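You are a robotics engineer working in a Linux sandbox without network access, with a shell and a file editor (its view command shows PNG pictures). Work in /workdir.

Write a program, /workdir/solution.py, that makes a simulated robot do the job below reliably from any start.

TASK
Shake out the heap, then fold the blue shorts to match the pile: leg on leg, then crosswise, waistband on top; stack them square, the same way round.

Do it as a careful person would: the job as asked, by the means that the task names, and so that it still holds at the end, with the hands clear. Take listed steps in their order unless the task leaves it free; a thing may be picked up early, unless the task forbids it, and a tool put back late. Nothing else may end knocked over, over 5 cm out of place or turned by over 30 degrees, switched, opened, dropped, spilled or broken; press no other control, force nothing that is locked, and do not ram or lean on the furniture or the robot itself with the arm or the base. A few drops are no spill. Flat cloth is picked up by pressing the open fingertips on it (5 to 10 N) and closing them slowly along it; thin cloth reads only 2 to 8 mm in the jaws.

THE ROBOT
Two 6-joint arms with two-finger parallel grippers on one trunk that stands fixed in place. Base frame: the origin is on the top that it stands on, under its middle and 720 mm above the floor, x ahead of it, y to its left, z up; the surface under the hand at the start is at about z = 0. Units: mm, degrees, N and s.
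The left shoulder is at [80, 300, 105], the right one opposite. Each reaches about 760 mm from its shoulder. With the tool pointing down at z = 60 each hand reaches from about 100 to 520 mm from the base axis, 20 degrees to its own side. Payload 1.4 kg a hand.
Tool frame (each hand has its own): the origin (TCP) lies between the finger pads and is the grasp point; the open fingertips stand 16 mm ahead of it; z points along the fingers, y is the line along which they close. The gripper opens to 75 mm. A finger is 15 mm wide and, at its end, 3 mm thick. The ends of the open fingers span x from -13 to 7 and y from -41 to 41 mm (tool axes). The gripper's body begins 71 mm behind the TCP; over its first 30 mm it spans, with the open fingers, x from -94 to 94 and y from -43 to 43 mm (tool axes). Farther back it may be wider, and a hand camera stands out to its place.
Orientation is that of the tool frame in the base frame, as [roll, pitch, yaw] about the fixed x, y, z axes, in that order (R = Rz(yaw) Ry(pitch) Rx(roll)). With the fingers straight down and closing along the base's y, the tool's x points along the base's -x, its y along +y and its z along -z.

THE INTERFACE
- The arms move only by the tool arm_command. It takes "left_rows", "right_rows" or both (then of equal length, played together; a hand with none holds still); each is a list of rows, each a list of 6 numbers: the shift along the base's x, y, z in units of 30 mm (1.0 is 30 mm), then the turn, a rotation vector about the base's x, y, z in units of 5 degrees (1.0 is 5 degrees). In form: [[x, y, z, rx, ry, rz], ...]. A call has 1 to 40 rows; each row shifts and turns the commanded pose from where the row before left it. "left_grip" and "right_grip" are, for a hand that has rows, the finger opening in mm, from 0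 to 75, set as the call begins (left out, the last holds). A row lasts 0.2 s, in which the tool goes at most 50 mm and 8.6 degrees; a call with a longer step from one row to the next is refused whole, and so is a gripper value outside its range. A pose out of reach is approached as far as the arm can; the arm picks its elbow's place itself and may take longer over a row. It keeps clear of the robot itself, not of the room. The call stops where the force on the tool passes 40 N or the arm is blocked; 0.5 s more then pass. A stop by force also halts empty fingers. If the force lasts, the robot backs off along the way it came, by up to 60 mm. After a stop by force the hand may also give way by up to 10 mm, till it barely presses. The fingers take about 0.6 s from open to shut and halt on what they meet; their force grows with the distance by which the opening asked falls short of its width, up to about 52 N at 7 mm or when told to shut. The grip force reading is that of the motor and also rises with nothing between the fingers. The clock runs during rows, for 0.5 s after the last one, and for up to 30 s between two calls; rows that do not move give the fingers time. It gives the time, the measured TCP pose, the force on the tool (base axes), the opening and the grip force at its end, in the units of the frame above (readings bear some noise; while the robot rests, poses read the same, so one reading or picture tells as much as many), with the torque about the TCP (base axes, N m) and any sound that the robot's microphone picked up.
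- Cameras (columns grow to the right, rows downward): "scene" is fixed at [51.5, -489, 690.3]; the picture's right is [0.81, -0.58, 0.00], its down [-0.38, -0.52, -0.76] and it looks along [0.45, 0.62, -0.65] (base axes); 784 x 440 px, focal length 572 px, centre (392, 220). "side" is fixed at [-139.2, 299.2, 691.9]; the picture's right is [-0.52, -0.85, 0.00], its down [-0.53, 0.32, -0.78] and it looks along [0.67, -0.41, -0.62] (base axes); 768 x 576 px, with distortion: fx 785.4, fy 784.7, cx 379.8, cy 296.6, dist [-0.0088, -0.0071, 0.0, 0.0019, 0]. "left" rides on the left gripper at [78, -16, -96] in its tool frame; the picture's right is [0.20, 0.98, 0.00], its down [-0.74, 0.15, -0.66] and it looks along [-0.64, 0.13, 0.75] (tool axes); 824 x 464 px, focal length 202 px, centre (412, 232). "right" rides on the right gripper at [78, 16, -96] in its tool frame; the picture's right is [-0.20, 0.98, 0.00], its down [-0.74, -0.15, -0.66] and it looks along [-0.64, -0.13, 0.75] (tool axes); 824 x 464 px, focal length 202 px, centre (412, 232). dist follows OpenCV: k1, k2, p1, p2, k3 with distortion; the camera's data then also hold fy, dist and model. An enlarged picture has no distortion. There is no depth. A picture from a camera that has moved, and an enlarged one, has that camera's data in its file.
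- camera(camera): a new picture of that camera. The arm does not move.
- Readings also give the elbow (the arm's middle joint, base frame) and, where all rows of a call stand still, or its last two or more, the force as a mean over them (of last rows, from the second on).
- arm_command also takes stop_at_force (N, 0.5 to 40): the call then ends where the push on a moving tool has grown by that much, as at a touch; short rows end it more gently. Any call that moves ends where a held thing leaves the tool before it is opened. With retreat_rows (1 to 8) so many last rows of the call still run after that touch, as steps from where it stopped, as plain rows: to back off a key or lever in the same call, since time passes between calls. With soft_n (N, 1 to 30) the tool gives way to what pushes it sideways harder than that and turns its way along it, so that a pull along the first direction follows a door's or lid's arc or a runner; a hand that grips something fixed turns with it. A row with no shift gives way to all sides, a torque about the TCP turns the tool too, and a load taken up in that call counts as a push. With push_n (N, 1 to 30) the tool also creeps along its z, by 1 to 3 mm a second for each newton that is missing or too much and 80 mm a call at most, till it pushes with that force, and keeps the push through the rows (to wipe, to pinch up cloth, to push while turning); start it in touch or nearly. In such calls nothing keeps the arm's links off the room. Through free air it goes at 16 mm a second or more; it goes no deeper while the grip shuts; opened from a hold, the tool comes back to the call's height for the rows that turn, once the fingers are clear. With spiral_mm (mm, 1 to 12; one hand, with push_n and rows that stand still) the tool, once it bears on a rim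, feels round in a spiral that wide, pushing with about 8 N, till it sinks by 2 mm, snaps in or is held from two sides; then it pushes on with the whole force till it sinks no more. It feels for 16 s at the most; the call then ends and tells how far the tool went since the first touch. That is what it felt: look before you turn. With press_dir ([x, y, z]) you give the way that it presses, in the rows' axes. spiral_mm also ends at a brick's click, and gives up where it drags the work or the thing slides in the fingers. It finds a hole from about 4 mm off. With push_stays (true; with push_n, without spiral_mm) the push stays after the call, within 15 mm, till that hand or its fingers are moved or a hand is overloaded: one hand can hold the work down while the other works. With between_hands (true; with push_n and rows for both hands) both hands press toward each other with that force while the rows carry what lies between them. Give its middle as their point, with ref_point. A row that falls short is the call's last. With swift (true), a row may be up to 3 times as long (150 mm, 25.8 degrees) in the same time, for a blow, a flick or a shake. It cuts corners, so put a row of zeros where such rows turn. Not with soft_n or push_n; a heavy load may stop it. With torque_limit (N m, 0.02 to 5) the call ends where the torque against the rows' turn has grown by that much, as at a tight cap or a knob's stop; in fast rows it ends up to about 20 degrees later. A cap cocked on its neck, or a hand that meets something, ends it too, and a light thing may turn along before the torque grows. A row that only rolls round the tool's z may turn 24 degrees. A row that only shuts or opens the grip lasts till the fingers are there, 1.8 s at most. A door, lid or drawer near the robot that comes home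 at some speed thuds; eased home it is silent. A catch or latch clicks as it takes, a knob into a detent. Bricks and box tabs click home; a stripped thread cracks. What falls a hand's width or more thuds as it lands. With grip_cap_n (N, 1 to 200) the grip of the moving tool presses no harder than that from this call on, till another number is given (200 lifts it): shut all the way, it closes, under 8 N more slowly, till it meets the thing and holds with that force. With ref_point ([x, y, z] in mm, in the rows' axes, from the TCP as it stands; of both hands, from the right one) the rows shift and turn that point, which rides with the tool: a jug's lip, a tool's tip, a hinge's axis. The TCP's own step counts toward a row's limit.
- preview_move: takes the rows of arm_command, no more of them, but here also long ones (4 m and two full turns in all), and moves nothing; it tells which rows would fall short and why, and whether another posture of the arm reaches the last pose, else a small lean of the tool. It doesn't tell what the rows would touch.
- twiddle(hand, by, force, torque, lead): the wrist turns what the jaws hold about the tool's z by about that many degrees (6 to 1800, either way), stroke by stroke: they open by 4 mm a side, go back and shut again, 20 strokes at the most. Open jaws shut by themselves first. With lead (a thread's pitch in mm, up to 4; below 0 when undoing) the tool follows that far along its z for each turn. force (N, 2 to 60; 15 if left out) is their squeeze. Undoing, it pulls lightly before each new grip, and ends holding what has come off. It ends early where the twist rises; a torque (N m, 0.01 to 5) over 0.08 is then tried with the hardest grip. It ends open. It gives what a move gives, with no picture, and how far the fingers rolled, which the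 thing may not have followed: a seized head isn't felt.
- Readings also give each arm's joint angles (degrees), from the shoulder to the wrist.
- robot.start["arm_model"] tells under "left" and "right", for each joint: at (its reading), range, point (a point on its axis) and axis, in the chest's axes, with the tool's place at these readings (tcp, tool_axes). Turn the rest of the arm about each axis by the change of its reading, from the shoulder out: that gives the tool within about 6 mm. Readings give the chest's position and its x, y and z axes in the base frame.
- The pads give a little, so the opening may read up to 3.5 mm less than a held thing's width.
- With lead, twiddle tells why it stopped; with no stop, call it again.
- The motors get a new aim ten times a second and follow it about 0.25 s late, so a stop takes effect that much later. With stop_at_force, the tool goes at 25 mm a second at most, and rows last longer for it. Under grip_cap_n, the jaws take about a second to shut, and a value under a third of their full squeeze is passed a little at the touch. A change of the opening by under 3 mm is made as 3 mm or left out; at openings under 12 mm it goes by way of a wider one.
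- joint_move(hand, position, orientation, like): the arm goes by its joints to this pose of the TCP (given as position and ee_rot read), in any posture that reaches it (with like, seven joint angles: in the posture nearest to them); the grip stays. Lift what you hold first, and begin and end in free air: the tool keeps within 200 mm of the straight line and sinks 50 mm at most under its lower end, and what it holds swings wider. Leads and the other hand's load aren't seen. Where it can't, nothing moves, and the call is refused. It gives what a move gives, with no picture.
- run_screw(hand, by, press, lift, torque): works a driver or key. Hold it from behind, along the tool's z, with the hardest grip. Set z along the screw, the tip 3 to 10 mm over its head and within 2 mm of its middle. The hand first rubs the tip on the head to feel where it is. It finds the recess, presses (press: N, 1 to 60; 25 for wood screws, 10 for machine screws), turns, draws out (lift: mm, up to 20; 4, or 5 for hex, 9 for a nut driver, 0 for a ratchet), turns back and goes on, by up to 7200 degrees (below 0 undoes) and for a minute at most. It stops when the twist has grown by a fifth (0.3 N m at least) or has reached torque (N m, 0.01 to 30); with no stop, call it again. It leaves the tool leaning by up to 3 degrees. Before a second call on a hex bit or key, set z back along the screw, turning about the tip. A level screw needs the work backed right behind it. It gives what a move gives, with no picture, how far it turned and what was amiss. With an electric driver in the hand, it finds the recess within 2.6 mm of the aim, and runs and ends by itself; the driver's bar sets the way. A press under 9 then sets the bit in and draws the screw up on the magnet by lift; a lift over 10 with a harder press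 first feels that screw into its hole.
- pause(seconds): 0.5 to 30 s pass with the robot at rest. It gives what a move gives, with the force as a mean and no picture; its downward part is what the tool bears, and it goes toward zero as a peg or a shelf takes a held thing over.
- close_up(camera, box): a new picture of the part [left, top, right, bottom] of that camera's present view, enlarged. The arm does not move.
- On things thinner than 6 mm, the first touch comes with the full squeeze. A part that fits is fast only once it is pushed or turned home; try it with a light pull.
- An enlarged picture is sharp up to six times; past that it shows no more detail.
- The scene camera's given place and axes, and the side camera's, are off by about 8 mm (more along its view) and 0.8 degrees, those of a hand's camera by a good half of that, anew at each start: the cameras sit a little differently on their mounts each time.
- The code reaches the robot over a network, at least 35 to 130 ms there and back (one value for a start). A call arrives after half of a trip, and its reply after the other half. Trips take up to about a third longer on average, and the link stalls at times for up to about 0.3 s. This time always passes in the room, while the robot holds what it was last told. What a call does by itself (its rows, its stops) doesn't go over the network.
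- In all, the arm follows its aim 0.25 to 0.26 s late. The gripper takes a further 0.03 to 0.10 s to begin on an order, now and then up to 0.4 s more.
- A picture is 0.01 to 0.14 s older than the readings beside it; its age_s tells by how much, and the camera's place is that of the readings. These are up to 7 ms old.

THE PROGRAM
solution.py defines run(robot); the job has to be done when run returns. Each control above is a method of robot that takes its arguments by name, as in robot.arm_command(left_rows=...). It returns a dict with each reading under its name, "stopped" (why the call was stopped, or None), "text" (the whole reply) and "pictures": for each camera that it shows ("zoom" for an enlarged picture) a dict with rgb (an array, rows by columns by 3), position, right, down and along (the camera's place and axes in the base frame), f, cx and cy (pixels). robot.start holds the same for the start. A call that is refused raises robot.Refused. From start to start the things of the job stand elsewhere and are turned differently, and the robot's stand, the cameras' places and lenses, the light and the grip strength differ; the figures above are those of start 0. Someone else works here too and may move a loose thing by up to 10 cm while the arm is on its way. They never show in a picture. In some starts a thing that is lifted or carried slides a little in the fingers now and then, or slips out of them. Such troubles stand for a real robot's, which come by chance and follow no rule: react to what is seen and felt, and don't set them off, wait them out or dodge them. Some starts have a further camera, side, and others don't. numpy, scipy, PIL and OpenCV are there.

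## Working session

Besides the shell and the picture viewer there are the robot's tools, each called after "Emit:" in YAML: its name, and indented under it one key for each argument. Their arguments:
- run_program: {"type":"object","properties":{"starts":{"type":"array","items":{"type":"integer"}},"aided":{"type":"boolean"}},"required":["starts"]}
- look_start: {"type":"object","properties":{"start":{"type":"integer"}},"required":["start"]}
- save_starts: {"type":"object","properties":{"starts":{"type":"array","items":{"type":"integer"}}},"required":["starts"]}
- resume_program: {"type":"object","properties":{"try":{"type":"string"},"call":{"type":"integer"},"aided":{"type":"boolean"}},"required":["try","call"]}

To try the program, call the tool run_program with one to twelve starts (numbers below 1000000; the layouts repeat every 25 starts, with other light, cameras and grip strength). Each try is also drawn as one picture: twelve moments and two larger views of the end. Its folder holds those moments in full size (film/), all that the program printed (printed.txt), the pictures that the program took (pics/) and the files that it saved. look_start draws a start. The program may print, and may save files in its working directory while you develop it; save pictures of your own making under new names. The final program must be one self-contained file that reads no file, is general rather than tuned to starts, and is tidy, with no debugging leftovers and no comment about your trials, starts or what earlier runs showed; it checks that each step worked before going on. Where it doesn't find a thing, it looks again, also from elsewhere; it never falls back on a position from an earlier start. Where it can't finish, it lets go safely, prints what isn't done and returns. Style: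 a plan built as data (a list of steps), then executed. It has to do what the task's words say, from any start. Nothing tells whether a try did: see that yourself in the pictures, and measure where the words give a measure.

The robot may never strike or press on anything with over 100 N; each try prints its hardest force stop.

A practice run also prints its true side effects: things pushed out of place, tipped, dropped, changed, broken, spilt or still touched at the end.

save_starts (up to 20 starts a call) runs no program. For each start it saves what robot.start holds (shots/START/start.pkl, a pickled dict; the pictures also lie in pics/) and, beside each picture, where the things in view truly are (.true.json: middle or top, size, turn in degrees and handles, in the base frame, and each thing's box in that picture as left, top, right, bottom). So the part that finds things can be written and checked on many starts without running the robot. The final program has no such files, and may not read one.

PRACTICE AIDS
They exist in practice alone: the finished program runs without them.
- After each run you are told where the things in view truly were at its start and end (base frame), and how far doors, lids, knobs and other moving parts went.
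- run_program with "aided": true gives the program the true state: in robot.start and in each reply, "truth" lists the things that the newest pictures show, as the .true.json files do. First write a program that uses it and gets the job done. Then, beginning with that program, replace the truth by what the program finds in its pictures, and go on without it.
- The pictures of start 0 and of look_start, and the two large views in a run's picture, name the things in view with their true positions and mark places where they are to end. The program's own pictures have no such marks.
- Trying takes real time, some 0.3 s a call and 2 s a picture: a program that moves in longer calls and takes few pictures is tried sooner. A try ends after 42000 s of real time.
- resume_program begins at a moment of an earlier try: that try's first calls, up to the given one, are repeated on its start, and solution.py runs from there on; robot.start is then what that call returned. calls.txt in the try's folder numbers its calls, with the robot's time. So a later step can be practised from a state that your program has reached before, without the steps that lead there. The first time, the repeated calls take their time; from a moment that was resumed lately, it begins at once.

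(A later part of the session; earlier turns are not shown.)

```bash
cd /workdir && cat src/h_job.py
```

```text
# ---------------------------------------------------------------------------- the job

FOLD = (264.0, 252.0)  # from the waistband's edge to the crosswise pinches: outside, and inside
# Ways, as (x, z), to lay hanging shorts down: stretched out, or with a pleat to keep the hems near.
STRETCHED = [(330, 190), (250, 70), (190, 14)]
PLEATED = [(360, 335), (275, 320), (285, 280), (380, 195), (205, 25), (175, 14)]


class Job:
    """The steps of the job. Each ends with a look at the shorts, to see that it worked."""

    def __init__(self, robot):
        self.arms = Arms(robot)
        self.eyes = Eyes(robot, self.arms)
        self.hands = Hands(self.arms, self.eyes)
        self.pile = self.pile_view = None  # the frame of the pile's top shorts, and a view of them
        self.desk = self.grid = None       # the frame and the cells of the place beside the pile
        self.barred = self.view = None     # the cells that the pile covers; the shorts as last seen
        self.waist_near = False            # whether they lie with their waistband toward the robot

    def find_pile(self, pictures):
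        grid = Grid((250, -100), (500, 700), 3.0)
        shorts = self.view is not None and grown(filled(grid, self.view.outline), 5)
        view = View(grid, pictures, 40, shorts)
        pile, overlap = fit(view, FOLDED)
        log("pile", pile, overlap)
        if overlap < 0.8:
            raise Trouble("the pile is not in view")
        self.pile, self.pile_view = pile, view
        self.arms.planner.bumps[2:] = [(pile.place(MIDDLE), 180, 45)]

    def survey(self):
        pictures = self.eyes.survey()
        self.find_pile(pictures)
        self.desk = Frame(np.array([0, self.pile.place(MIDDLE)[1] + 410]), 0)
        self.grid = Grid(self.desk.place([400, 0]), (340, 360), 2.0)
        self.barred = grown(filled(self.grid, self.pile.place(FOLDED)), 14)
        self.see(pictures[-2:])

    def see(self, pictures):
        line = View(self.grid, pictures, barred=self.barred).outline
        box = np.array([at(point, z) for point in line[::5] for z in (0, 40)])
        self.view = View(self.grid, [self.eyes.enlarged(p, box) for p in pictures],
                         barred=self.barred)

    def look(self):
        try:
            self.see(self.eyes.look(LOOKS[0]))
        except Trouble:
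            self.see(self.eyes.look(LOOKS[1]))

    def shake_and_lay(self, span, *ways):
        """Shakes the shorts and lays them along ways; gives their span between the hands."""
        hands, y = self.hands, self.desk.origin[1]
        hands.carry([hands.both([330, self.arms.tips()[:, 1].mean(), 300],
                                (hands.span() + span) / 2), hands.both([400, y, 570], span)], 60)
        while hands.span() > span - 25 and span < 560:
            span += 40
            hands.carry([hands.both([400, y, 570], span)])
        hands.shake(hands.both([400, y, 570], span), 3, (50, 0, -90))
        taut = hands.span()
        log("span", round(span), round(taut))
        for way in [[(620, 470), (480, 380), *ways[0]], *ways[1:]]:
            hands.carry([hands.both([x, y, z], taut + 12) for x, z in way], 45)
            if len(ways) > 1 and way is not ways[-1]: self.peek()  # log
        return taut

    def lay_down(self):
        """Lays down what a hand still holds, with the held place toward the robot."""
        hands, tips = self.hands, self.arms.tips()
        hands.held = {h: place for h, place in hands.held.items() if self.arms.width(h) > 0.8}
        if hands.held:
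            self.waist_near = False
            y = self.desk.origin[1] + sum(120 * (2 * h - 1) for h in hands.held)
            span = hands.span() if len(hands.held) == 2 else 300
            hands.twist = {0: -130, 1: -50}
            top = hands.both([380, y, 620], span)
            hands.carry([hands.both(at(tips.mean(0), max(300, tips[0, 2])), span), top], 50)
            hands.shake(top, 2, (50, 0, -90))
            way = [(600, 500), (480, 400), *PLEATED[:-2], (230, 50), (195, 14)]
            hands.carry([hands.both([x, y, z], span) for x, z in way], 45)
        hands.release()

    def start_afresh(self, troubles):
        """Puts down what is held and looks again; tells whether the job can go on from there."""
        for let_go in (self.lay_down, self.hands.release, self.hands.release):
            try:
                let_go()
                if self.view is not None and not np.allclose(self.arms.q, LOOKS[0]):
                    self.look()
                return True
            except troubles as trouble:
                print(f"Could not start afresh: {trouble}.")
        return False

    def shake_out(self):
        hands = self.hands
        (corner, outward), (pleat, forth) = heap_holds(self.view)
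        self.draw("heap", [corner, pleat])  # log
        hands.pinch(self.view, {0: Pinch(pleat - 12 * forth, heading(forth), 38,
                                         lean=-0.35 * forth)}, lift=9)
        aside = self.arms.aim(0).point + at(40 * along(heading(forth) - 50), 0)
        hands.carry([{0: replace(self.arms.aim(0), point=aside, lean=(0, -0.4))}], 30)
        hands.pinch(self.view, {1: Pinch(corner - 18 * outward, heading(outward), 50,
                                         lean=-0.3 * outward)})
        # The pleat is held double: turned like this, its loose end points away from the shorts.
        hands.twist = {0: -135, 1: np.clip(wrap(self.arms.aim(1).yaw), -60, 60) - 90}
        self.shake_and_lay(290, STRETCHED)
        hands.carry([moved({0: self.arms.aim(0)}, [0, -75, 0])])
        hands.release()
        self.waist_near = True
        self.look()

    def spread(self):
        hands = self.hands
        if self.waist_near:
            ends = [(tip, -90) for tip in waist_corners(self.view, self.desk)]
        else:
            ends = waistband_ends(self.view, hands.last)
        self.draw("first", [e[0] for e in ends])  # log
        hands.pinch(self.view, {h: Pinch(Frame(tip, way).place([8 - 16 * h, 10]), way, 40)
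                                for h, (tip, way) in enumerate(ends)})
        taut = self.shake_and_lay(hands.span() + 70, STRETCHED, PLEATED[self.V["skip"]:])
        hands.release()
        self.waist_near = taut < WAIST + 30
        self.look()
        if not WAIST - 62 < taut < WAIST + 30:
            raise Trouble("the hands did not hold the two ends of the waistband")

    def pair_legs(self):
        """Lays the legs' inner corners so close together that one pinch takes both."""
        for _ in range(3):
            left, right = self.desk.place(inner_hem_corners(self.view, self.desk))
            log("hems", left, right)
            if abs(left - right)[0] < 20 and norm(left - right) < self.V["gap"] + 10 * _:
                return
            self.draw("pair", [left, right])  # log
            self.hands.pinch(self.view, {0: Pinch(left + [-16, 22], -75, 40)}, lift=20)
            self.hands.carry([moved({0: self.arms.aim(0)}, at(right - left + [0, 8], -8))])
            self.arms.settle([0], 4, 1)
            self.hands.release(30)
            self.look()
        raise Trouble("the legs do not stay side by side")

    def fold_lengthwise(self):
        hands = self.hands
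        middle = waist_middle(self.view, *waist_corners(self.view, self.desk))
        left, right = self.desk.place(inner_hem_corners(self.view, self.desk))
        self.draw("MI", [middle, left, right])  # log
        hands.pinch(self.view, {
            0: Pinch(middle + [55, 0], 0, 60, 120, least=3.5),
            1: Pinch((left + right) / 2 - [24, 0], heading(left - right + [0, 60]) - 90, 75, 70,
                     least=2.85)})
        self.waist_near = False
        tips, y, span = self.arms.tips(), self.desk.origin[1] + 25, 400
        top = hands.both([390, y, 390], span)
        hands.carry([hands.both([370, tips[:, 1].mean(), 200], hands.span() + 50,
                                heading(tips[0] - tips[1]) % 360 - 25),
                     hands.both([380, y, 330], span - 35, 120), top], 50)
        hands.shake(top, 2, (30, 0, -60))
        log("span", round(hands.span()))
        span = min(span, hands.span() + 12)
        lane = Frame(self.desk.place([np.clip(self.pile.place(MIDDLE)[0] - 110, 215, 250), -25]), 12)
        hands.carry([hands.both(at(lane.place([x, 0]), z), span, 102, (0.8, 0.1))
                     for x, z in [(390, 300), (390, 150), (90, 100), (0, 14)]], 45)
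        hands.release(25, [(-35, -7, 8)] * 2)
        self.look()
        self.draw("half")  # log
        if fit(self.view, HALVED, [-78])[1] < 0.82:
            raise Trouble("the legs do not lie on each other")

    def check_pile(self):
        log("bared", bared(self.eyes.take(1), self.pile_view, self.pile.place(MIDDLE)))
        if bared(self.eyes.take(1), self.pile_view, self.pile.place(MIDDLE)) > 1500:
            self.find_pile(self.eyes.look(LOOKS[2]) + self.eyes.look(LOOKS[1]))

    def fold_onto_pile(self):
        hands, pile = self.hands, self.pile
        shorts, overlap = fit(self.view, HALVED, [-78])
        cloth = shorts.local(self.view.points)
        fold = np.add(FOLD, self.V["skew"])
        outer, inner = (cloth[abs(cloth[:, 0] - x) < 10, 1] for x in fold)
        ends = shorts.place(np.c_[fold, [outer.max() - 31, inner.min() + 38]])
        log("halved", round(shorts.angle), round(overlap, 2), cloth.min(0), cloth.max(0))
        # The fingers on the waistband's side stand still, so that its layers stay together.
        hands.pinch(self.view, {h: Pinch(ends[h], shorts.angle + 80, 75, roll, least=3.0,
                                         drift=-40 * along(shorts.angle - 10), either_way=False)
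                                for h, roll in enumerate((-106, -144))})
        grips = shorts.local(np.array([hands.held[0], hands.held[1]]))
        (length, side), span = grips.mean(0) + [-2, -2], norm(grips[0] - grips[1]) - 12
        angle = 90 + (heading(grips[0] - grips[1]) - 90) * 2 / 3
        log("grips", grips.round().tolist(), round(span), round(hands.span()))

        def over_pile(ahead, z):
            return hands.both(at(pile.place([ahead, side]), z), span, pile.angle + angle)

        first = next(s for s in range(self.V["first"], 200, 5)
                     if norm(pile.place([s - 15, grips[1, 1]]) - BASES[1, :2]) > 178)
        hands.carry([hands.both(at(ends.mean(0), 340), span, shorts.angle + angle + 10),
                     hands.both(at(self.desk.place([300, -240]), length + 115), span, pile.angle + 70),
                     over_pile(first + 10, length + 95)], 45)
        self.peek()  # log
        hands.carry([over_pile(first, length + 50), over_pile(length - 45, 105),
                     over_pile(length, 66)], 30)
        self.arms.settle((0, 1), 3, 1)
        log("placed", first, pile.local(self.arms.tips()).round().tolist(), self.arms.tips()[:, 2].round())
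        hands.release(30, [at(reach * along(pile.angle), 22) for reach in (0, 20)])

    def check_stack(self):
        grid = Grid(self.pile.place(MIDDLE), 230, 2.0, self.pile.angle)
        view = View(grid, self.eyes.look(LOOKS[1]) + self.eyes.look(LOOKS[2], [1]), 56)
        cloth, pile = self.pile.local(view.points), self.pile.local(self.pile_view.points)
        off = np.r_[cloth.min(0) - pile.min(0), cloth.max(0) - pile.max(0)]
        log("edges", cloth.min(0).round(), cloth.max(0).round(), off.round())
        if abs(off).max() > 25:
            raise Trouble(f"an edge of the shorts lies {abs(off).max():.0f} mm from the pile's")


# ---------------------------------------------------------------------------- the plan

@dataclass
class Step:
    name: str
    action: object
    back: int = 0   # how far to go back if it fails twice, or after taking the cloth up
    tries: int = 4


PLAN = [
    Step("find the pile and the heap", Job.survey, tries=2),
    Step("shake out the heap", Job.shake_out, back=-1),
    Step("spread the shorts by their waistband", Job.spread),
    Step("lay the legs side by side", Job.pair_legs, back=1, tries=3),
    Step("fold leg on leg", Job.fold_lengthwise, back=2, tries=3),
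    Step("see where the pile is", Job.check_pile, tries=2),
    Step("fold crosswise onto the pile", Job.fold_onto_pile, back=4, tries=3),
    Step("have the stack square", Job.check_stack, tries=1),
]
TIME_LIMIT = 700  # s


def run(robot):
    carry_out(Job(robot), PLAN, (Trouble, robot.Refused))


def carry_out(job, plan, troubles):
    index, failures = 0, [0] * len(plan)
    while index < len(plan):
        step, lifts = plan[index], job.hands.lifts
        try:
            step.action(job)
            index += 1
        except troubles as trouble:
            print(f"Could not {step.name}: {trouble}.")
            log("TROUBLE", step.name, trouble)
            failures[index] += 1
            spent = failures[index] >= step.tries or job.arms.reading["time_s"] > TIME_LIMIT
            if not job.start_afresh(troubles) or spent:
                print("Not done: " + "; ".join(step.name for step in plan[index:]) + ".")
                return
            if job.hands.lifts > lifts or failures[index] > 1:
                index -= step.back
    print("The shorts lie folded on the pile.")
```

```bash
cd /workdir && cat src/c_pics.py src/d_cal.py src/e_eyes.py
```

```text
# ---------------------------------------------------------------------------- pictures

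def blueness(rgb):
    rgb = rgb.astype(np.float32) + 8
    return np.log(2 * rgb[..., 2] / (rgb[..., 0] + rgb[..., 1]))


def blurred(layer, cells):
    return cv2.GaussianBlur(layer.astype(np.float32), (0, 0), cells)


def disc(radius):
    size = 2 * int(round(radius)) + 1
    return cv2.getStructuringElement(cv2.MORPH_ELLIPSE, (size, size))


def grown(mask, radius):
    """A mask grown by so many cells, or shrunk if they are fewer than none."""
    change = cv2.dilate if radius > 0 else cv2.erode
    return change(mask.astype(np.uint8), disc(abs(radius))) > 0


class Grid:
    """Square cells on the table around a middle; rows run along the heading given."""

    def __init__(self, middle, half, cell, angle=0.0):
        self.middle, self.cell = np.asarray(middle, float)[:2], cell
        self.axes = np.array([along(angle), along(angle + 90)])
        self.half = (np.ones(2) * half / cell).astype(int)
        self.shape = tuple(2 * self.half + 1)
        self.points = self.place(np.stack(np.indices(self.shape), -1))

    def place(self, cells):
        return self.middle + (cells - self.half) * self.cell @ self.axes

    def cells(self, points):
        return (np.asarray(points)[..., :2] - self.middle) @ self.axes.T / self.cell + self.half

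    def raised(self, z):
        return np.dstack([self.points, np.zeros(self.shape) + z])

    def read(self, layer, points):
        cells = np.clip(np.rint(self.cells(points)).astype(int), 0, 2 * self.half)
        return layer[cells[..., 0], cells[..., 1]]

    def outline(self, mask):
        """Points 2 mm apart, anticlockwise round the largest patch."""
        found, _ = cv2.findContours(mask.astype(np.uint8), cv2.RETR_EXTERNAL, cv2.CHAIN_APPROX_NONE)
        line = self.place(max(found, key=cv2.contourArea)[:, 0, ::-1])
        line = (np.roll(line, 1, 0) + 2 * line + np.roll(line, -1, 0)) / 4
        way = np.r_[0, np.cumsum(norm(np.diff(line, axis=0)))]
        return np.stack([np.interp(np.arange(0, way[-1], 2), way, v) for v in line.T], 1)


class Picture:
    """A picture from a hand's camera, with that camera's place, axes (as columns) and lens."""

    def __init__(self, data, h, q, home):
        self.h, self.q, self.home = h, q, home
        self.rgb = np.ascontiguousarray(data["rgb"], np.uint8)
        self.place = np.array(data["position"], float)
        self.axes = np.array([data["right"], data["down"], data["along"]], float).T
        self.focus, self.centre = data["f"], np.array([data["cx"], data["cy"]], float)
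        blue, red = blueness(self.rgb[::4, ::4]).ravel(), self.rgb[::4, ::4, 0].ravel()
        warm = blue <= max(-0.12, blue.min())
        wood = warm & (red >= np.percentile(red[warm], 75))
        self.wood_blue, self.wood_red = np.median(blue[wood]), np.median(red[wood])
        tips, axes, balls = skeleton(q)
        self.mount = (self.place - tips[h]) @ axes[h], axes[h].T @ self.axes
        self.errors = np.zeros(12)
        self.clear = np.ones(self.rgb.shape[:2], np.uint8)  # 0 where an arm is in the way
        for ball in [*balls[h, :4], *balls[1 - h, :9]]:
            depth = (ball - self.place) @ self.axes[:, 2]
            if depth > 80:
                middle = tuple(int(v) for v in self.pixels(ball))
                cv2.circle(self.clear, middle, int(self.focus * 55 / depth), 0, -1)

    def camera(self, errors):
        """The camera's place and axes, given the errors of six joints, its seat and its turn."""
        tips, axes, _ = Body(self.home, errors[..., None, :6])(self.q)
        tip, tool = tips[..., self.h, :], axes[..., self.h, :, :]
        turn = Rotation.from_rotvec(errors[..., 9:], degrees=True).as_matrix()
        seat = (tool * (self.mount[0] + errors[..., None, 6:9])).sum(-1)
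        return tip + seat, tool @ turn @ self.mount[1]

    def corrected(self, errors):
        self.errors, (self.place, self.axes) = errors, self.camera(errors)
        return self

    def pixels(self, points):
        seen = (points - self.place) @ self.axes
        return self.centre + self.focus * seen[..., :2] / np.maximum(seen[..., 2:], 1e-2)

    def rays(self, pixels):
        """Directions in the camera's own axes."""
        flat = (pixels - self.centre) / self.focus
        return unit(np.concatenate([flat, np.ones_like(flat[..., :1])], -1))

    def sample(self, points):
        """The colours in which points appear, and which of them are in view."""
        uv = self.pixels(points).astype(np.float32)
        inside = cv2.remap(self.clear, uv, None, cv2.INTER_NEAREST) > 0
        return cv2.remap(self.rgb, uv, None, cv2.INTER_LINEAR, None, cv2.BORDER_REPLICATE), inside

    def sort(self, points):
        """1 where points appear on blue cloth, -1 where on wood, 0 where hidden or unseen."""
        rgb, inside = self.sample(points)
        rgb = cv2.GaussianBlur(rgb, (0, 0), 0.7)
        blue = blueness(rgb) - self.wood_blue
        cloth = grown(grown(blue > 0.43, -1), 2) & (blue > 0.3)
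        wood = grown((blue < 0.15) & (rgb[..., 0] > 0.42 * self.wood_red), 1) & ~cloth
        return (1.0 * cloth - wood).astype(np.float32) * inside

    def lines(self, points):
        """How much a raster of points, 1 mm apart, looks like thin dark lines on the cloth."""
        shade = blurred(np.log(self.sample(points)[0][..., 1:].sum(-1) + 10), 1)
        dark = cv2.morphologyEx(shade, cv2.MORPH_BLACKHAT, disc(4))
        return np.minimum(dark, 0.1) * grown(self.sort(points) > 0, -3)


class View:
    """Cloth at one height, as from above: it is where no picture shows wood."""

    def __init__(self, grid, pictures, z=3.0, barred=False):
        self.grid, self.pictures, self.z = grid, pictures, z
        votes = np.array([picture.sort(grid.raised(z)) for picture in pictures])
        self.sorts = np.where(votes.min(0) < 0, -1, votes.max(0)).astype(np.float32)
        blue = grown(grown((self.sorts > 0) & ~np.array(barred), -2), 2)
        count, labels, stats, _ = cv2.connectedComponentsWithStats(blue.astype(np.uint8))
        if count < 2 or stats[1:, 4].max() * grid.cell ** 2 < 8000:
            raise Trouble("no blue cloth is in view")
        self.cloth = grown(labels == 1 + stats[1:, 4].argmax(), 2) & (self.sorts > 0)
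        self.points = grid.points[self.cloth]
        self.area = len(self.points) * grid.cell ** 2
        self.outline = grid.outline(self.cloth)

    def corners(self):
        """Tip, outward direction and angle of each corner of the outline."""
        line = self.outline
        before, after = (unit(np.roll(line, k, 0) - line) for k in (11, -11))
        angles = (heading(before) - heading(after)) % 360
        sharpest = np.min([np.roll(angles, k) for k in range(-9, 10)], 0)
        free = self.grid.read(grown(self.sorts < 0, 5), line)
        return [(line[i], along(heading(after[i]) + angles[i] / 2 + 180), angles[i])
                for i in np.flatnonzero((angles <= sharpest) & (angles < 135) & free)]

    def lines(self, grid):
        return np.max([picture.lines(grid.raised(self.z)) for picture in self.pictures], 0)

    def creases(self, points):
        """How strongly the cloth's colour changes at these points, as at an edge or a fold."""
        low, high = points.reshape(-1, 2).min(0), points.reshape(-1, 2).max(0)
        fine = Grid((low + high) / 2, (high - low) / 2 + 10, 1.0)
        layers = []
        for picture in self.pictures:
            rgb, seen = picture.sample(fine.raised(self.z))
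            shade = blurred(np.log(rgb[..., 1:].sum(-1) + 10), 1)
            change = cv2.morphologyEx(shade, cv2.MORPH_GRADIENT, disc(2))
            layers.append(change * grown(seen, -4))
        return fine.read(np.max(layers, 0), points)


# ---------------------------------------------------------------------------- truing the cameras

GRIPPER_OUTLINE = np.array([[345, 180], [480, 180], [625, 300], [560, 464], [265, 464], [200, 300]])
# The likely errors of a hand's camera: those that last, and those of a single picture.
LASTING = np.array([0.5, 0.25, 0.25, 2.1, 1.4, 2.7, 1.2, 1.2, 1.5, 0.3, 0.3, 0.3])
PASSING = np.array([0.19, 0.2, 0.05, 0.05, 0.38, 0.2, 1.0, 1.0, 1.0, 0.08, 0.08, 0.08])


class Landmarks:
    """Features of a picture: as marks on the table top, and as directions into the room."""

    TABLE = Grid((250, -150), (550, 750), 2.0).raised(0)
    AROUND, ABOVE = np.meshgrid(np.arange(-180, 180, 0.25), np.radians(np.arange(-55, 35, 0.25)))
    ROOM = 1e6 * np.dstack([along(AROUND), np.tan(ABOVE)])

    def __init__(self, picture):
        self.picture = picture
        self.grey = cv2.GaussianBlur(np.log(picture.rgb @ np.float32([0.5, 0.3, 0.2]) + 20),
                                     (0, 0), 0.7)
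        self.free = cv2.fillPoly(np.full(self.grey.shape, 255, np.uint8), [GRIPPER_OUTLINE], 0)
        self.kinds = [self.find(self.TABLE), self.find(self.ROOM)]

    def find(self, points):
        uv = self.picture.pixels(points).astype(np.float32)
        free = cv2.erode(cv2.remap(self.free, uv, None, cv2.INTER_NEAREST), np.ones((15, 15)))
        x, y, width, height = cv2.boundingRect(free)
        if min(width, height) < 30:
            return None
        uv, free = uv[y:y + height, x:x + width], free[y:y + height, x:x + width]
        flat = cv2.remap(self.grey, uv, None, cv2.INTER_LINEAR, None, cv2.BORDER_REPLICATE)
        flat -= cv2.GaussianBlur(flat, (0, 0), 12)
        flat /= np.sqrt(cv2.GaussianBlur(flat * flat, (0, 0), 12)) + 0.02
        flat = np.clip(128 + 60 * flat, 0, 255).astype(np.uint8)
        sift = cv2.SIFT_create(1200, contrastThreshold=0.02, edgeThreshold=12)
        keys = list({key.pt: key for key in sift.detect(flat, free)}.values())
        if len(keys) < 10:
            return None
        for key in keys:
            key.angle = 0
        keys, looks = sift.compute(flat, keys)
        spots = np.float32([key.pt for key in keys])
        rays = self.picture.rays(cv2.remap(uv, spots[None], None, cv2.INTER_LINEAR)[0])
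        return spots + np.float32([x, y]), unit(np.sqrt(looks)).astype(np.float32), rays

    def shared(self, other, kind):
        """Pairs of rays, one of each camera, that go to the same feature."""
        a, b = self.kinds[kind], other.kinds[kind]
        if a is None or b is None:
            return np.zeros((0, 2, 3))
        unlike = 2 - 2 * a[1] @ b[1].T
        unlike[cdist(a[0], b[0]) > (75, 100)[kind]] = 0.9
        match, (best, second) = unlike.argmin(1), np.partition(unlike, 1, axis=1)[:, :2].T
        good = (unlike.argmin(0)[match] == np.arange(len(match))) & (best < 0.6 * second)
        good = np.flatnonzero(good & (best < 0.2))
        good = good[np.argsort(best[good])[:80]]
        return np.stack([a[2][good], b[2][match[good]]], 1)


def true_up(loose, fixed=(), lasting=0.0):
    """Moves the loose pictures' cameras till all agree; gives each hand's lasting errors."""
    marks, pictures = [*loose, *fixed], [mark.picture for mark in loose]
    pairs = [(i, j) for i in range(len(loose)) for j in range(i + 1, len(marks))]
    ties = []
    for kind in (0, 1):
        rays = [marks[i].shared(marks[j], kind) for i, j in pairs]
        ties.append((np.repeat(pairs, [len(r) for r in rays], axis=0), np.concatenate(rays)))

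    def gaps(moved=0, *camera):
        places = np.array([mark.picture.place for mark in marks])
        axes = np.array([mark.picture.axes for mark in marks])
        if camera:
            places[moved], axes[moved] = camera
        (eye, ray), (far_eye, far_ray) = [
            (places[who], np.einsum("nkij,nkj->nki", axes[who], rays)) for who, rays in ties]
        depth = -eye[..., 2] / np.minimum(ray[..., 2], -0.05)
        hits = (eye + ray * depth[..., None])[..., :2]
        planes = np.cross(far_eye[:, :1] - far_eye[:, 1:], far_ray)
        skew = (planes[:, 0] * far_ray[:, 1]).sum(1) / (norm(planes).mean(1) + 10)
        return np.vstack([(hits[:, 0] - hits[:, 1]) / (0.005 * norm(depth))[:, None],
                          np.outer(skew / 0.003, [1, 0])])

    owners = np.eye(2)[:, [picture.h for picture in pictures]]
    effect = np.vstack([np.kron(owners, lasting * np.eye(12)),
                        np.kron(np.eye(len(loose)), np.diag(PASSING))])
    x = np.zeros(len(effect))
    for scale in (25, 20, 14, 10, 7, 5, 3, 2, 2, 1.4, 1, 1):
        gap = gaps()
        weight = 1 / (1 + (gap ** 2).sum(1, keepdims=True) / scale ** 2)
        slope = effect @ [((gaps(i, *camera) - gap) * weight).ravel() / 1e-3
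                          for i, picture in enumerate(pictures)
                          for camera in zip(*picture.camera(picture.errors + 1e-3 * np.eye(12)))]
        step = -np.linalg.solve(slope @ slope.T + np.eye(len(x)), slope @ (gap * weight).ravel() + x)
        x += step
        for picture, change in zip(pictures, (step @ effect).reshape(-1, 12)):
            picture.corrected(picture.errors + change)
    return lasting * x[:24].reshape(2, 12)


# The ends of the left hand's open fingers in its pictures, as pixels from their tips.
FINGER_ENDS = np.array([[[-1, 0], [1, 0], [2, 8], [-1, 26], [-22, 26]],
                        [[-1, 0], [1, 0], [18, 26], [-8, 26], [-6, 10]]])


def mount_error(pictures):
    """How far a hand's camera sits from its given place (tool axes), judged by the fingertips."""
    last, h = pictures[-1], pictures[-1].h
    light = np.log(np.max([picture.rgb.max(-1) for picture in pictures], 0) + np.float32(40))
    tips, axes, _ = skeleton(last.q)
    ends = tips[h] + np.array([[5, -39.4, 0], [5, 39.4, 0]]) @ axes[h].T
    across, gaps = [], []
    for end, shape in zip(ends, FINGER_ENDS[::-1] * [-1, 1] if h else FINGER_ENDS):
        wedge = cv2.fillPoly(np.ones((36, 49), np.float32), [np.int32(shape + [24, 9])], 0)
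        u, v = np.rint(last.pixels(end)).astype(int)
        likeness = cv2.matchTemplate(light[v - 34:v + 52, u - 49:u + 50], wedge,
                                     cv2.TM_CCOEFF_NORMED, mask=np.float32(grown(wedge == 0, 4)))
        _, best, _, spot = cv2.minMaxLoc(np.nan_to_num(likeness, posinf=0))
        ray = last.axes @ last.rays(np.add(spot, (u - 25, v - 25)))
        across.append((np.eye(3) - np.outer(ray, ray)) * (best > 0.6))
        gaps.append(across[-1] @ (end - last.place))
    return np.linalg.solve(sum(across) + 0.05 * np.eye(3), sum(gaps)) @ axes[h]


# ---------------------------------------------------------------------------- looking

# Postures from which the hands' cameras look down on the table; the first sees its middle best.
LOOKS = np.array([[[-24, -21, 53, 83, -4, -87], [-26, 5, 61, 82, -54, 93]],
                  [[26, 5, 61, 82, 54, -93], [24, -21, 53, 83, 4, 87]],
                  [[66, -17, 90, 83, 36, -108], [-70, -10, 80, 83, -36, 105]]], float)


class Eyes:
    """Takes pictures, and brings them all into one frame."""

    def __init__(self, robot, arms):
        self.robot, self.arms, self.marks, self.errors = robot, arms, [], np.zeros((2, 12))

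    def take(self, h):
        data = self.robot.camera(camera=HANDS[h])["pictures"][HANDS[h]]
        picture = Picture(data, h, self.arms.measured(), self.arms.body.home)
        return picture.corrected(self.errors[h].copy())

    def enlarged(self, picture, points):
        """A sharper picture of these points, from a camera that has not moved since."""
        uv, size = picture.pixels(points), np.array(picture.rgb.shape[1::-1])
        low = np.clip(uv.min(0) - 15, 0, size - 60)
        high = np.clip(uv.max(0) + 15, low + 60, size)
        data = self.robot.close_up(camera=HANDS[picture.h], box=[int(v) for v in (*low, *high)])
        large = Picture(data["pictures"]["zoom"], picture.h, picture.q, picture.home)
        large.place, large.axes, large.wood_blue = picture.place, picture.axes, picture.wood_blue
        return large

    def pose(self, looks, hands):
        goal = self.arms.q.copy()
        goal[list(hands)] = looks[list(hands)]
        self.arms.travel(goal, dict.fromkeys(hands, 75))
        self.arms.wait()
        return [self.take(h) for h in hands]

    def survey(self):
        pictures = [picture for looks in LOOKS[::-1] for picture in self.pose(looks, (0, 1))]
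        self.errors[:, 6:9] = [mount_error(pictures[h::2]) for h in (0, 1)]
        self.marks = [Landmarks(p.corrected(self.errors[p.h].copy())) for p in pictures]
        self.errors += true_up(self.marks, lasting=LASTING)
        self.arms.planner.body = Body(self.arms.body.home, self.errors[:, :6])
        return pictures

    def look(self, looks, hands=(0, 1)):
        pictures = self.pose(looks, hands)
        true_up([Landmarks(picture) for picture in pictures], self.marks)
        return pictures


def bared(picture, view, point):
    """The area around a point where a view had cloth and a newer picture shows wood."""
    grid = view.grid
    inside = grown(view.cloth, -7) & (norm(grid.points - point) < 180)
    return (picture.sort(grid.raised(view.z))[inside] < 0).sum() * grid.cell ** 2
```

```bash
cd /workdir && cat src/f_shapes.py; cat dev/exp.py dev/mk.sh dev/sum.sh dev/ed.py dev/vs.py; tail -45 solution.py
```

```text
# ---------------------------------------------------------------------------- the shorts' shapes

WAIST = 370.0  # the width of the flat waistband
# Outlines from the middle of the waistband: along the centre fold, then to the left of it.
HALVED = np.array([[0, 0], [290, 0], [470, 40], [470, 285], [275, 268], [45, 192], [0, 190]])
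FOLDED = np.array([[0, 0], [268, 0], [268, 266], [70, 286], [70, 205], [45, 192], [0, 190]])
MIDDLE = np.array([136, 145])  # of the folded shorts


@dataclass
class Frame:
    origin: np.ndarray
    angle: float

    def place(self, local):
        return self.origin + np.asarray(local) @ along(self.angle + np.array([0, 90]))

    def local(self, points):
        return (points[..., :2] - self.origin) @ along(self.angle + np.array([0, 90])).T


def filled(grid, polygon):
    cells = np.rint(grid.cells(polygon)[:, ::-1] * 16).astype(np.int32)
    return cv2.fillPoly(np.zeros(grid.shape, np.uint8), [cells], 1, shift=4) > 0


def fit(view, shape, angles=range(0, 360, 30)):
    """The frame that lays a shape on the cloth of a view, and the share that they overlap."""
    moments = cv2.moments(np.float32(shape))
    middle = np.array([moments["m10"], moments["m01"]]) / moments["m00"]
    sides = np.roll(shape, -1, 0) - shape
    normals, fits = along(heading(sides) - 90), []
    for angle in angles:
        frame = Frame(view.points.mean(0) - Frame(0, angle).place(middle), angle)
        for scale in (60, 40, 30, 20, 15, 10, 7, 5, 5, 5):
            line = frame.local(view.outline[::3])
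            t = np.clip(((line[:, None] - shape) * sides).sum(-1) / norm(sides) ** 2, 0, 1)
            gaps = norm(line[:, None] - shape - t[..., None] * sides)
            normal, weight = normals[gaps.argmin(1)], 1 / (1 + (gaps.min(1) / scale) ** 2)
            off = ((line - shape[gaps.argmin(1)]) * normal).sum(1)
            slope = np.c_[normal, line[:, 0] * normal[:, 1] - line[:, 1] * normal[:, 0]]
            step = np.linalg.lstsq(slope * weight[:, None], off * weight, rcond=None)[0]
            frame = Frame(frame.place(step[:2]), wrap(frame.angle + np.degrees(step[2])))
        mask = filled(view.grid, frame.place(shape))
        fits.append((frame, (mask & view.cloth).sum() / (mask | view.cloth).sum()))
    return max(fits, key=lambda pair: pair[1])


def depths(line):
    """How far inside its hull each point of an outline lies."""
    hull = cv2.convexHull(np.float32(line))
    return np.array([cv2.pointPolygonTest(hull, tuple(p), True) for p in line])


def heap_holds(view):
    """The corner that juts farthest out of a heap, and the tip of the next pleat on its left.

    Each is given as a point of the outline and the direction out of the heap there.
    """
    depth, found = depths(view.outline), []
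    for tip, outward, _ in view.corners():
        order = (norm(view.outline - tip).argmin() - np.arange(len(depth))) % len(depth)
        notches = depth[order] - depth[order[0]]
        pleat = view.outline[np.roll(order, -notches[:35].argmax())]
        bulge = pleat[:50] @ along(heading(pleat[50] - pleat[0]) + 90)
        edge = pleat[:50][bulge > bulge.max() - 2].mean(0), along(heading(pleat[47] - pleat[34]) + 90)
        found.append((min(notches[:35].max(), notches[-35:].max()), (tip, outward), edge))
    if not found:
        raise Trouble("the heap shows no corner")
    return max(found, key=lambda holds: holds[0])[1:]


def waistband(view):
    """For each point of the outline, how clearly the waistband's two seams run along inside it."""
    line = view.outline
    tangents = heading(np.roll(line, -8, 0) - np.roll(line, 8, 0))[::3, None] + [-12, -6, 0, 6, 12]
    depth, aside = np.mgrid[2:62, -16:17:2][..., None]
    patches = (line[::3, None, None, None] + depth * along(tangents + 90)[:, :, None, None]
               + aside * along(tangents)[:, :, None, None])
    points = np.insert(patches, 2, 10, axis=-1).reshape(len(tangents), -1, 3)
    clearness = 0
    for picture in view.pictures:
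        rgb, seen = picture.sample(points)
        shade = np.log(rgb[..., 1:].sum(-1) + 10).reshape(patches.shape[:-1]).mean(-1)
        blue = (seen * (blueness(rgb) - picture.wood_blue) > 0.3).reshape(patches.shape[:-1]).all(-1)
        outer, inner = shade[..., :-6], shade[..., 6:]
        seam = np.minimum(outer, inner) - shade[..., 3:-3] - 0.3 * abs(outer - inner)
        faint = np.max([(seam * blue[..., :-6])[..., k:k - 22] for k in range(8)], 0)
        clearness = np.maximum(clearness, np.minimum(seam[..., 22:], 2 * faint).max((1, 2)))
    smooth = np.median([np.roll(clearness, k) for k in range(-2, 3)], 0)
    return np.repeat(smooth, 3)[:len(line)]


def waistband_ends(view, near):
    """Both ends of the waistband as far as it shows, best near a point; and the way it runs there.

    Seen from outside the cloth, the first is its left end, and it runs to the right.
    """
    line = view.outline
    found = np.flatnonzero(waistband(view) > 0.025)
    if len(found) < 15:
        raise Trouble("the waistband does not show")
    gaps = np.diff(found, append=found[0] + len(line))
    found = np.unwrap(np.roll(found, -1 - gaps.argmax()), period=len(line)).astype(int)
    found = found[0] + (found - found[0]) % len(line)
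    pieces = np.split(found, 1 + np.flatnonzero(np.diff(found) > 7))
    found = np.concatenate([p for p in pieces if 4 * len(p) > max(map(len, pieces))])
    stretches = np.split(found, 1 + np.flatnonzero(np.diff(found) > 30))
    best = max(stretches, key=lambda s: 4 * len(s) - norm(line[s % len(line)] - near).min())
    ends = []
    for last, way in ((best[0], -1), (best[-1], 1)):
        beyond = line[(last + way * np.arange(-20, 22)) % len(line)]
        outward = heading(beyond[18] - beyond[0])
        tip = beyond[15:][(beyond[15:] @ along(outward - 50 * way)).argmax()]
        ends.append((tip, outward + 90 * (1 - way)))
    return ends


def waist_corners(view, frame):
    """The left and the right end of the waistband, in a frame along the legs."""
    line = frame.local(view.outline)
    line = line[line[:, 0] < line[:, 0].min() + 75]
    return frame.place(line[(line @ [[-1, -1], [1.35, -0.9]]).argmax(0)])


def waist_middle(view, left, right):
    """The middle of the waistband's edge.

    As far as an end of the waistband may be tucked in, the centre seam tells where its middle is.
    """
    waist = Frame((left + right) / 2, heading(left - right) - 90)
    line = waist.local(view.outline)
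    line = line[line[:, 0] < 70]
    sides = np.arange(-70, 71)
    edge = np.c_[line[abs(line[:, 1:] - sides).argmin(0), 0], sides]
    grid = Grid(waist.place([90, 0]), 100, 1.0, waist.angle)
    ways = np.arange(8, 80, 2)[:, None, None] * along(np.arange(-12, 13)) + [42, 0]
    seams = grid.read(view.lines(grid), waist.place(edge[:, None, None] + ways))
    clearness = np.percentile(seams, 30, axis=1).max(1)
    best = (np.sqrt(clearness) / (1 + (sides / 50) ** 2)).argmax()
    tucked = max(0, int(WAIST - norm(left - right)) // 2)
    return waist.place(edge[np.clip(best, 70 - tucked, 70 + tucked)])


def inner_hem_corners(view, frame):
    """The left and the right leg's corner at the gap between them, in a frame along the legs."""
    line = frame.local(view.outline)
    depth = depths(line)
    hems = (line[:, 0] > 280) & (abs(line[:, 1]) < 80)
    if not hems.any():
        raise Trouble("the legs do not lie out")
    if depth[hems].max() > 70:
        line = np.roll(line, -(depth * hems).argmax(), 0)
        left, right = line[:120], line[-120:]
        return left[(left @ [1, -0.8]).argmax()], right[(right @ [1, 0.8]).argmax()]
    ends = line[hems]
    ways = np.arange(10, 80, 2)[:, None, None] * along(np.arange(156, 205, 2))
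    seams = view.creases(frame.place(ends[:, None, None] + ways))
    clearness = np.percentile(seams, 35, axis=1).max(1) / (1 + (ends[:, 1] / 40) ** 2)
    return (ends[clearness.argmax()],) * 2


from core import *
from spy import *
def show(g,rgb): return np.ascontiguousarray(rgb[::-1,::-1,::-1])
def px(g,p): return (2*g.half-g.cells(p))[...,::-1].round().astype(np.int32)
class Exp(Job):
    def __init__(s,robot): s.r=Spy(robot); s.k=0; super().__init__(s.r)
    def draw(s,name,pts=(),polys=(),v=None):
        v=v or s.view; g=v.grid; A=[p.sample(g.raised(v.z)) for p in v.pictures]; w=np.array([ok*(1+(p.sort(g.raised(v.z))!=0))/(300+norm(g.points-p.place[:2])) for p,(c,ok) in zip(v.pictures,A)])
        im=show(g,np.choose(w.argmax(0)[...,None],[c for c,ok in A])*(w.max(0)>0)[...,None])
        for P in polys: cv2.polylines(im,[px(g,np.array(P))],True,(0,255,255),1)
        for p in pts: cv2.circle(im,tuple(int(c) for c in px(g,p)),2,(0,0,255),-1)
        if 'blue shorts' in s.r.truth:
            for i,p in enumerate(s.oc()): cv2.putText(im,'0123n'[i],tuple(int(c) for c in px(g,p)+[-3,4]),0,.35,(255,255,255),1)
        cv2.putText(im,f'{start_no()} {name} #{s.r.n}',(3,16),0,.55,(0,255,255),2); cv2.imwrite(f'v{s.k:02d}_{name}.jpg',im); s.k+=1
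        pickle.dump((s.r.n,g.middle,g.half*g.cell,v.z,[(p.place,p.axes) for p in v.pictures]),open(f'v{s.k-1:02d}_{name}.pkl','wb'))
    def peek(s): s.r.camera(camera='scene')
    def oc(s): t=s.r.truth['blue shorts']; return np.array(t['own_corners']+[t['neck']])
    def end(s):
        pics=s.eyes.look(LOOKS[2]); g=Grid(s.pile.place([136,145]),(204,216),1.2,s.pile.angle); v=View(g,[s.eyes.enlarged(pics[1],g.raised(50)[::20,::20].reshape(-1,3))],60); t=s.r.truth['folded shorts']; s.draw('end',[],[Frame(np.array(t['centre'][:2]),t['yaw']).place(np.array([[1,1],[1,-1],[-1,-1],[-1,1]])*t['size'][:2]/2)],v); log('end',np.c_[s.pile.local(s.oc()),s.oc()[:,2]].round().astype(int).tolist(),'quad',s.pile.local(np.array(s.r.truth['blue shorts']['corners'])).round().astype(int).tolist(),s.r.truth['blue shorts']['top_z']); return v
    def resume(s,run,start):
        from data import Run
        R=Run(run,start); R.survey(); e=s.eyes; e.errors=R.errors(); e.marks=R.marks; s.arms.planner.body=Body(R.q(0),e.errors[:,:6]); s.arms.q=LOOKS[0].copy()
        e.survey=lambda:[m.picture for m in R.marks]; see=s.see; s.see=lambda p:0; s.survey(); s.see=see
        P=[e.take(h) for h in(0,1)]; true_up([Landmarks(p) for p in P],e.marks); s.see(P)
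for s in "$@"; do python3 dev/mock2.py $s; echo == $s; grep -v "camera\|shift\|pressed\|shut" /tmp/mock/log.txt | awk '/TROUBLE/{print;next} /^pinch/{if($2>6)print;next} {for(i=1;i<=NF;i++) if($i=="fault" && ($(i+1)>100 || $(i+3)>28)) print}' | sed 's/F\[0 0 0\]//g' | cut -c1-240; done
for d in runs/$1_*; do printf "${d##*start} "; sed 's/array//g; s/  */ /g; s/\.0\b//g; s/, /,/g; s/\[ /[/g' $d/log.txt | grep -E "^($2)" | cut -c1-200 | sed "s/'//g" | tr '\n' '|'; echo; done
def sub(f,a,b):
    s=open(f).read(); assert s.count(a)==1,(f,a,s.count(a)); open(f,'w').write(s.replace(a,b))
def between(f,a,b,new):
    s=open(f).read(); i=s.index(a); j=s.index(b,i) if b else len(s); open(f,'w').write(s[:i]+new+s[j:])
# vs.py RUN cols width name[,name] [starts...] : sheet of the program's drawn views
import sys,glob,os; sys.path.insert(0,'/workdir/dev')
from sheet import *
run,cols,w,names=sys.argv[1:5]; ds=[f'runs/{run}_start{s}' for s in sys.argv[5:]] or sorted(glob.glob(f'runs/{run}_*'),key=lambda d:int(d.split('start')[1].split('_')[0]))
if os.path.exists('view/a.jpg'): os.remove('view/a.jpg')
sheet([cv2.resize(cv2.imread(f),(361,341)) if int(w)<=361 else cv2.imread(f) for d in ds for f in sorted(glob.glob(d+'/v*.jpg')) if any(n in f.split('/')[-1] for n in names.split(','))],int(cols),int(w))
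import sys; sys.path.insert(0,'/workdir/dev')
from exp import *
STARTS=[175,176,177,180,183,184,187,190,192,194,195,196]
def run(robot):
    k=STARTS.index(start_no()); j=Exp(robot)
    j.V=dict(skip=k//2%2,skew=[(2,-4),(-4,6)][k%2],gap=[22,34][k//4%2],first=[-15,-40,-40][k%3]); log('VARIANT',j.V)
    carry_out(j,PLAN,(Trouble,robot.Refused))
    if 'placed' in open('log.txt').read():
        j.end()
        if k%3==0:
            A=[{1:Aim(at(j.pile.place([243,y]),z),j.pile.angle,1)} for y in (60,190) for z in (125,58,125)]
            j.arms.travel(j.arms.planner.afresh(j.arms.q,A[0])); j.arms.carry(A,20); j.end()
```

```bash
cd /workdir && cat dev/spy.py dev/core.py | head -80; cat dev/mock2.py | head -80; grep -h -o "\(left\|right\)[^.]*row [0-9]*[^.]*\." runs/020_*/log.txt | head -5; grep -h "row " runs/020_*/log.txt | cut -c1-420 | head -12
```

```text
import time,pickle,os,numpy as np,builtins
np.set_printoptions(suppress=True,precision=1,linewidth=200)
def log(*a):
    with open('log.txt','a') as f: builtins.print(*a,file=f)
def start_no():
    try: return int(os.getcwd().split('start')[-1].split('_')[0])
    except ValueError: return int(os.environ.get('START',0))
class Spy:
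    """logs every call; keeps the newest truth"""
    def __init__(s,robot):
        s.r=robot; s.start=robot.start; s.Refused=robot.Refused; s.n=0; s.t0=time.time(); s.truth={}; s.keep(robot.start); s.c0=time.process_time(); s.rec=open('calls.pkl','wb'); s.dump('start',{},robot.start)
    def dump(s,name,kw,r): pickle.dump((s.n,name,kw,{k:v for k,v in r.items() if k!='pictures'}),s.rec); s.rec.flush()
    def keep(s,r):
        for t in r.get('truth') or []:
            if not(t['name']=='folded shorts' and t['centre'][2]<25): s.truth[t['name']]=t
    def __getattr__(s,name):
        def call(**kw):
            cpu=time.process_time()-s.c0
            r=getattr(s.r,name)(**kw); s.n+=1; s.keep(r); s.dump(name,kw,r)
            head=f"#{s.n} t={r.get('time_s')} real={time.time()-s.t0:.0f} cpu={cpu:.2f}"
            if name in('camera','close_up'):
                log(head,name,*kw.values(),*[(np.array(t['own_corners']+[t['neck']]).astype(int).tolist(),t['lies_open'],t['top_z']) for t in r.get('truth') or [] if t['name']=='blue shorts' and 'neck' in t])
            else:
                extra=[l for l in r['text'].split('\n') if l and not l.startswith(('time_s','left_','right_','chest','left joints','right joints'))]
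                log(head,len(kw.get('left_rows',[])),{k:v for k,v in kw.items() if 'rows' not in k} or '',*[f"{h[0].upper()}{np.array(r[h+'_position']).round()} F{np.array(r[h+'_wrist_force']).round()} w{r[h+'_grip_width']}/{r[h+'_gripper_force']:.0f}" for h in('left','right')],'n%s'%np.int32(s.truth.get('blue shorts',{}).get('neck',[])),'STOP '+str(r['stopped']) if r['stopped'] else '',*extra)
            s.c0=time.process_time()
            return r
        return call
import glob as _g
from spy import log
for _f in sorted(_g.glob('/workdir/src/*.py')): exec(compile(open(_f).read(),_f,'exec'))
# kinematic dry run with drawn cloth
import sys,os; sys.path.insert(0,'/workdir/dev'); sys.path.insert(0,'/workdir')
from mock import *; import exp,core; from core import *; from data import saved
os.environ['START']=sys.argv[1]; os.makedirs('/tmp/mock',exist_ok=True); os.chdir('/tmp/mock'); open('log.txt','w')
m=Mock(int(sys.argv[1])%25)
class Fake:
    def __init__(s,P): s.P=np.array(P,float); s.place=np.zeros(3); s.axes=np.eye(3)
    def sort(s,pts): return 2*filled(s.g,s.P).astype(np.float32)-1
    def lines(s,pts): return np.zeros(pts.shape[:2])+.1
def fake(e,P): f=Fake(P); f.g=e.grid; return View(e.grid,[f])
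def survey(s):
    t=s.r.truth['folded shorts']; s.pile=Frame(Frame(np.array(t['centre'][:2]),t['yaw']-90).place([-136,-145]),t['yaw']-90); c=s.pile.place([136,145])
    s.arms.planner.bumps[2:]=[(c,180,45)]; s.desk=Frame(np.array([0,c[1]+410]),0); s.grid=Grid(s.desk.place([400,0]),(340,360),2.); s.arms.travel(LOOKS[0])
    v=saved('012',25,'heap')[0]; F=lambda oc:Frame(np.array(oc[3][:2]),heading(np.subtract(oc[2],oc[3])))
    s.view=fake(s,F(s.oc()).place(F(v.R.truth(v.n)['own_corners']).local(v.outline)))
def look(s):
    z1=s.arms.tips()[1,2]; t=s.arms.tips()[:,:2]; s.arms.travel(LOOKS[0],{0:75,1:75}); f=Frame(t.mean(0),heading(t[0]-t[1])-90); T=s.r.truth['blue shorts']
    pair=s.arms.q is not None and z1>200
    if pair: f=s.f
    s.f=f; G=6 if pair else 22
    if abs(f.angle)<5:
        T['own_corners']=[list(p)+[0] for p in f.place([[300,-250],[300,250],[0,180],[0,-180]])]; T['neck']=list(f.origin)+[0]; L=300
        s.view=fake(s,f.place([[-10,-175],[L,-250],[L,-G],[L-100,0],[L,G],[L,250],[-10,175]]))
    else: s.view=fake(s,Frame(t[0]+[20,25],-80).place(HALVED))
exp.Exp.survey=survey; exp.Exp.look=look; exp.Exp.draw=lambda *a:0; core.bared=lambda *a:0; [setattr(t,'action',a) for t,a in((PLAN[0],survey),(PLAN[-1],lambda j:j.arms.travel(LOOKS[1])))]; exp.waistband_ends=lambda v,n:[(p,-90) for p in waist_corners(v,Frame(np.zeros(2),0))]; exp.Exp.end=lambda s:s.view
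def resume(s,run,start):
    survey(s); s.view=saved(run,start,os.environ.get('VIEW','half'))[0]; s.grid=s.view.grid
exp.Exp.resume=resume
_span=Hands.span; Hands.span=lambda s:min(_span(s),365)
import solution; solution.run(m)
right hand out of reach, approached as far as the arm can: row 4 (row 4: the arm would meet the other arm; short by 3.
right hand out of reach, approached as far as the arm can: row 1 (row 1: the arm would meet the other arm; short by 5.
right hand out of reach, approached as far as the arm can: row 1 (row 1: the arm would meet the other arm; short by 7.
right hand out of reach, approached as far as the arm can: row 1 (row 1: the arm would meet the other arm; short by 27.
right hand out of reach, approached as far as the arm can: row 5 (row 5: the arm would meet the robot's body; short by 3.
#25 t=35.9 real=527 cpu=0.06 6  L[238. 330.  24.] F[-2. -1.  1.] w6.8/57 R[214. 219.  70.] F[-0. -3. -0.] w50.0/0 n[312 325   1]  right hand out of reach, approached as far as the arm can: row 4 (row 4: the arm would meet the other arm; short by 3.0 mm and 1.0 degrees)
#26 t=36.8 real=553 cpu=0.00 2  L[238. 330.  26.] F[-1. -2.  1.] w6.8/58 R[214. 219.  70.] F[ 0. -3.  0.] w50.0/0 n[312 325   2]  right hand out of reach, approached as far as the arm can: row 1 (row 1: the arm would meet the other arm; short by 5.0 mm and 2.0 degrees)
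#27 t=37.6 real=576 cpu=0.00 1  L[238. 330.  25.] F[-1. -1.  1.] w6.8/58 R[214. 219.  70.] F[-1. -3. -1.] w50.0/0 n[312 326   1]  right hand out of reach, approached as far as the arm can: row 1 (row 1: the arm would meet the other arm; short by 7.0 mm and 1.0 degrees)
#28 t=38.5 real=599 cpu=0.00 1  L[238. 330.  25.] F[-2. -2.  1.] w6.8/58 R[214. 219.  70.] F[-1. -3. -1.] w50.0/0 n[312 326   1]  right hand out of reach, approached as far as the arm can: row 1 (row 1: the arm would meet the other arm; short by 27.0 mm and 4.0 degrees)
#30 t=41.0 real=660 cpu=0.04 5  L[244. 334.  27.] F[-2. -2. -0.] w6.8/58 R[231. 208.  33.] F[-1.  0.  7.] w49.9/0 n[318 329   2]  right hand out of reach, approached as far as the arm can: row 5 (row 5: the arm would meet the robot's body; short by 3.0 mm and 1.0 degrees)
#34 t=48.6 real=843 cpu=0.20 16 {'swift': True} L[299. 353. 222.] F[-2.  0. -1.] w6.5/58 R[276. 185. 250.] F[ 1.  1. -1.] w2.8/58 n[302 341 156]  right hand out of reach, approached as far as the arm can: row 6 (row 6: joint 4 at its end (1 is at the shoulder); short by 19.0 mm and 2.0 degrees)
#35 t=50.4 real=876 cpu=0.00 10 {'swift': True} L[342. 325. 442.] F[-1. -1. -4.] w5.9/58 R[314.  86. 447.] F[-0.  1. -3.] w2.8/58 n[324 288 400]  right hand out of reach, approached as far as the arm can: row 5 (row 5: the arm can't take that pose from this posture; short by 22.0 mm and 3.0 degrees)
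#36 t=51.7 real=905 cpu=0.00 5 {'swift': True} L[362. 286. 525.] F[-0. -1. -3.] w5.9/58 R[338.  31. 528.] F[ 0.  2. -1.] w2.8/58 n[351 245 481]  right hand out of reach, approached as far as the arm can: row 3 (row 3: the arm can't take that pose from this posture; short by 14.0 mm and 2.0 degrees)
#38 t=55.4 real=980 cpu=0.04 12 {'swift': True} L[384. 261. 566.] F[-0. -2. -5.] w5.9/58 R[388.   7. 518.] F[-0.  2. -0.] w2.8/58 n[384 217 510]  right hand out of reach, approached as far as the arm can: row 7 (row 7: the arm can't take that pose from this posture; short by 70.0 mm and 10.0 degrees)
#40 t=60.7 real=1092 cpu=0.43 28 {'swift': True} L[538. 248. 432.] F[ 2. -2.  0.] w5.8/58 R[537.  13. 388.] F[-1.  2. -2.] w2.8/57 n[526 211 374]  right hand out of reach, approached as far as the arm can: row 12 (row 12: the arm can't take that pose from this posture; short by 8.0 mm and 2.0 degrees)
#41 t=62.4 real=1123 cpu=0.00 16 {'swift': True} L[402. 255. 292.] F[ 2. -0.  2.] w5.6/58 R[436.  29. 260.] F[ 2.  2. -0.] w2.8/58 n[391 212 223]  right hand out of reach, approached as far as the arm can: row 5 (row 5: joint 4 at its end (1 is at the shoulder); short by 33.0 mm and 15.0 degrees)
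#52 t=79.8 real=1342 cpu=0.82 14 {'left_grip': 40.0, 'right_grip': 40.0, 'swift': True} L[237. 174. 229.] F[ 0. -0.  0.] w40.0/0 R[439. -94. 213.] F[ 1. -0.  1.] w39.8/0 n[206 133   2]  right hand out of reach, approached as far as the arm can: row 8 (row 8: joint 6 at its end (1 is at the shoulder); short by 52.0 mm and 5.0 degrees)
```

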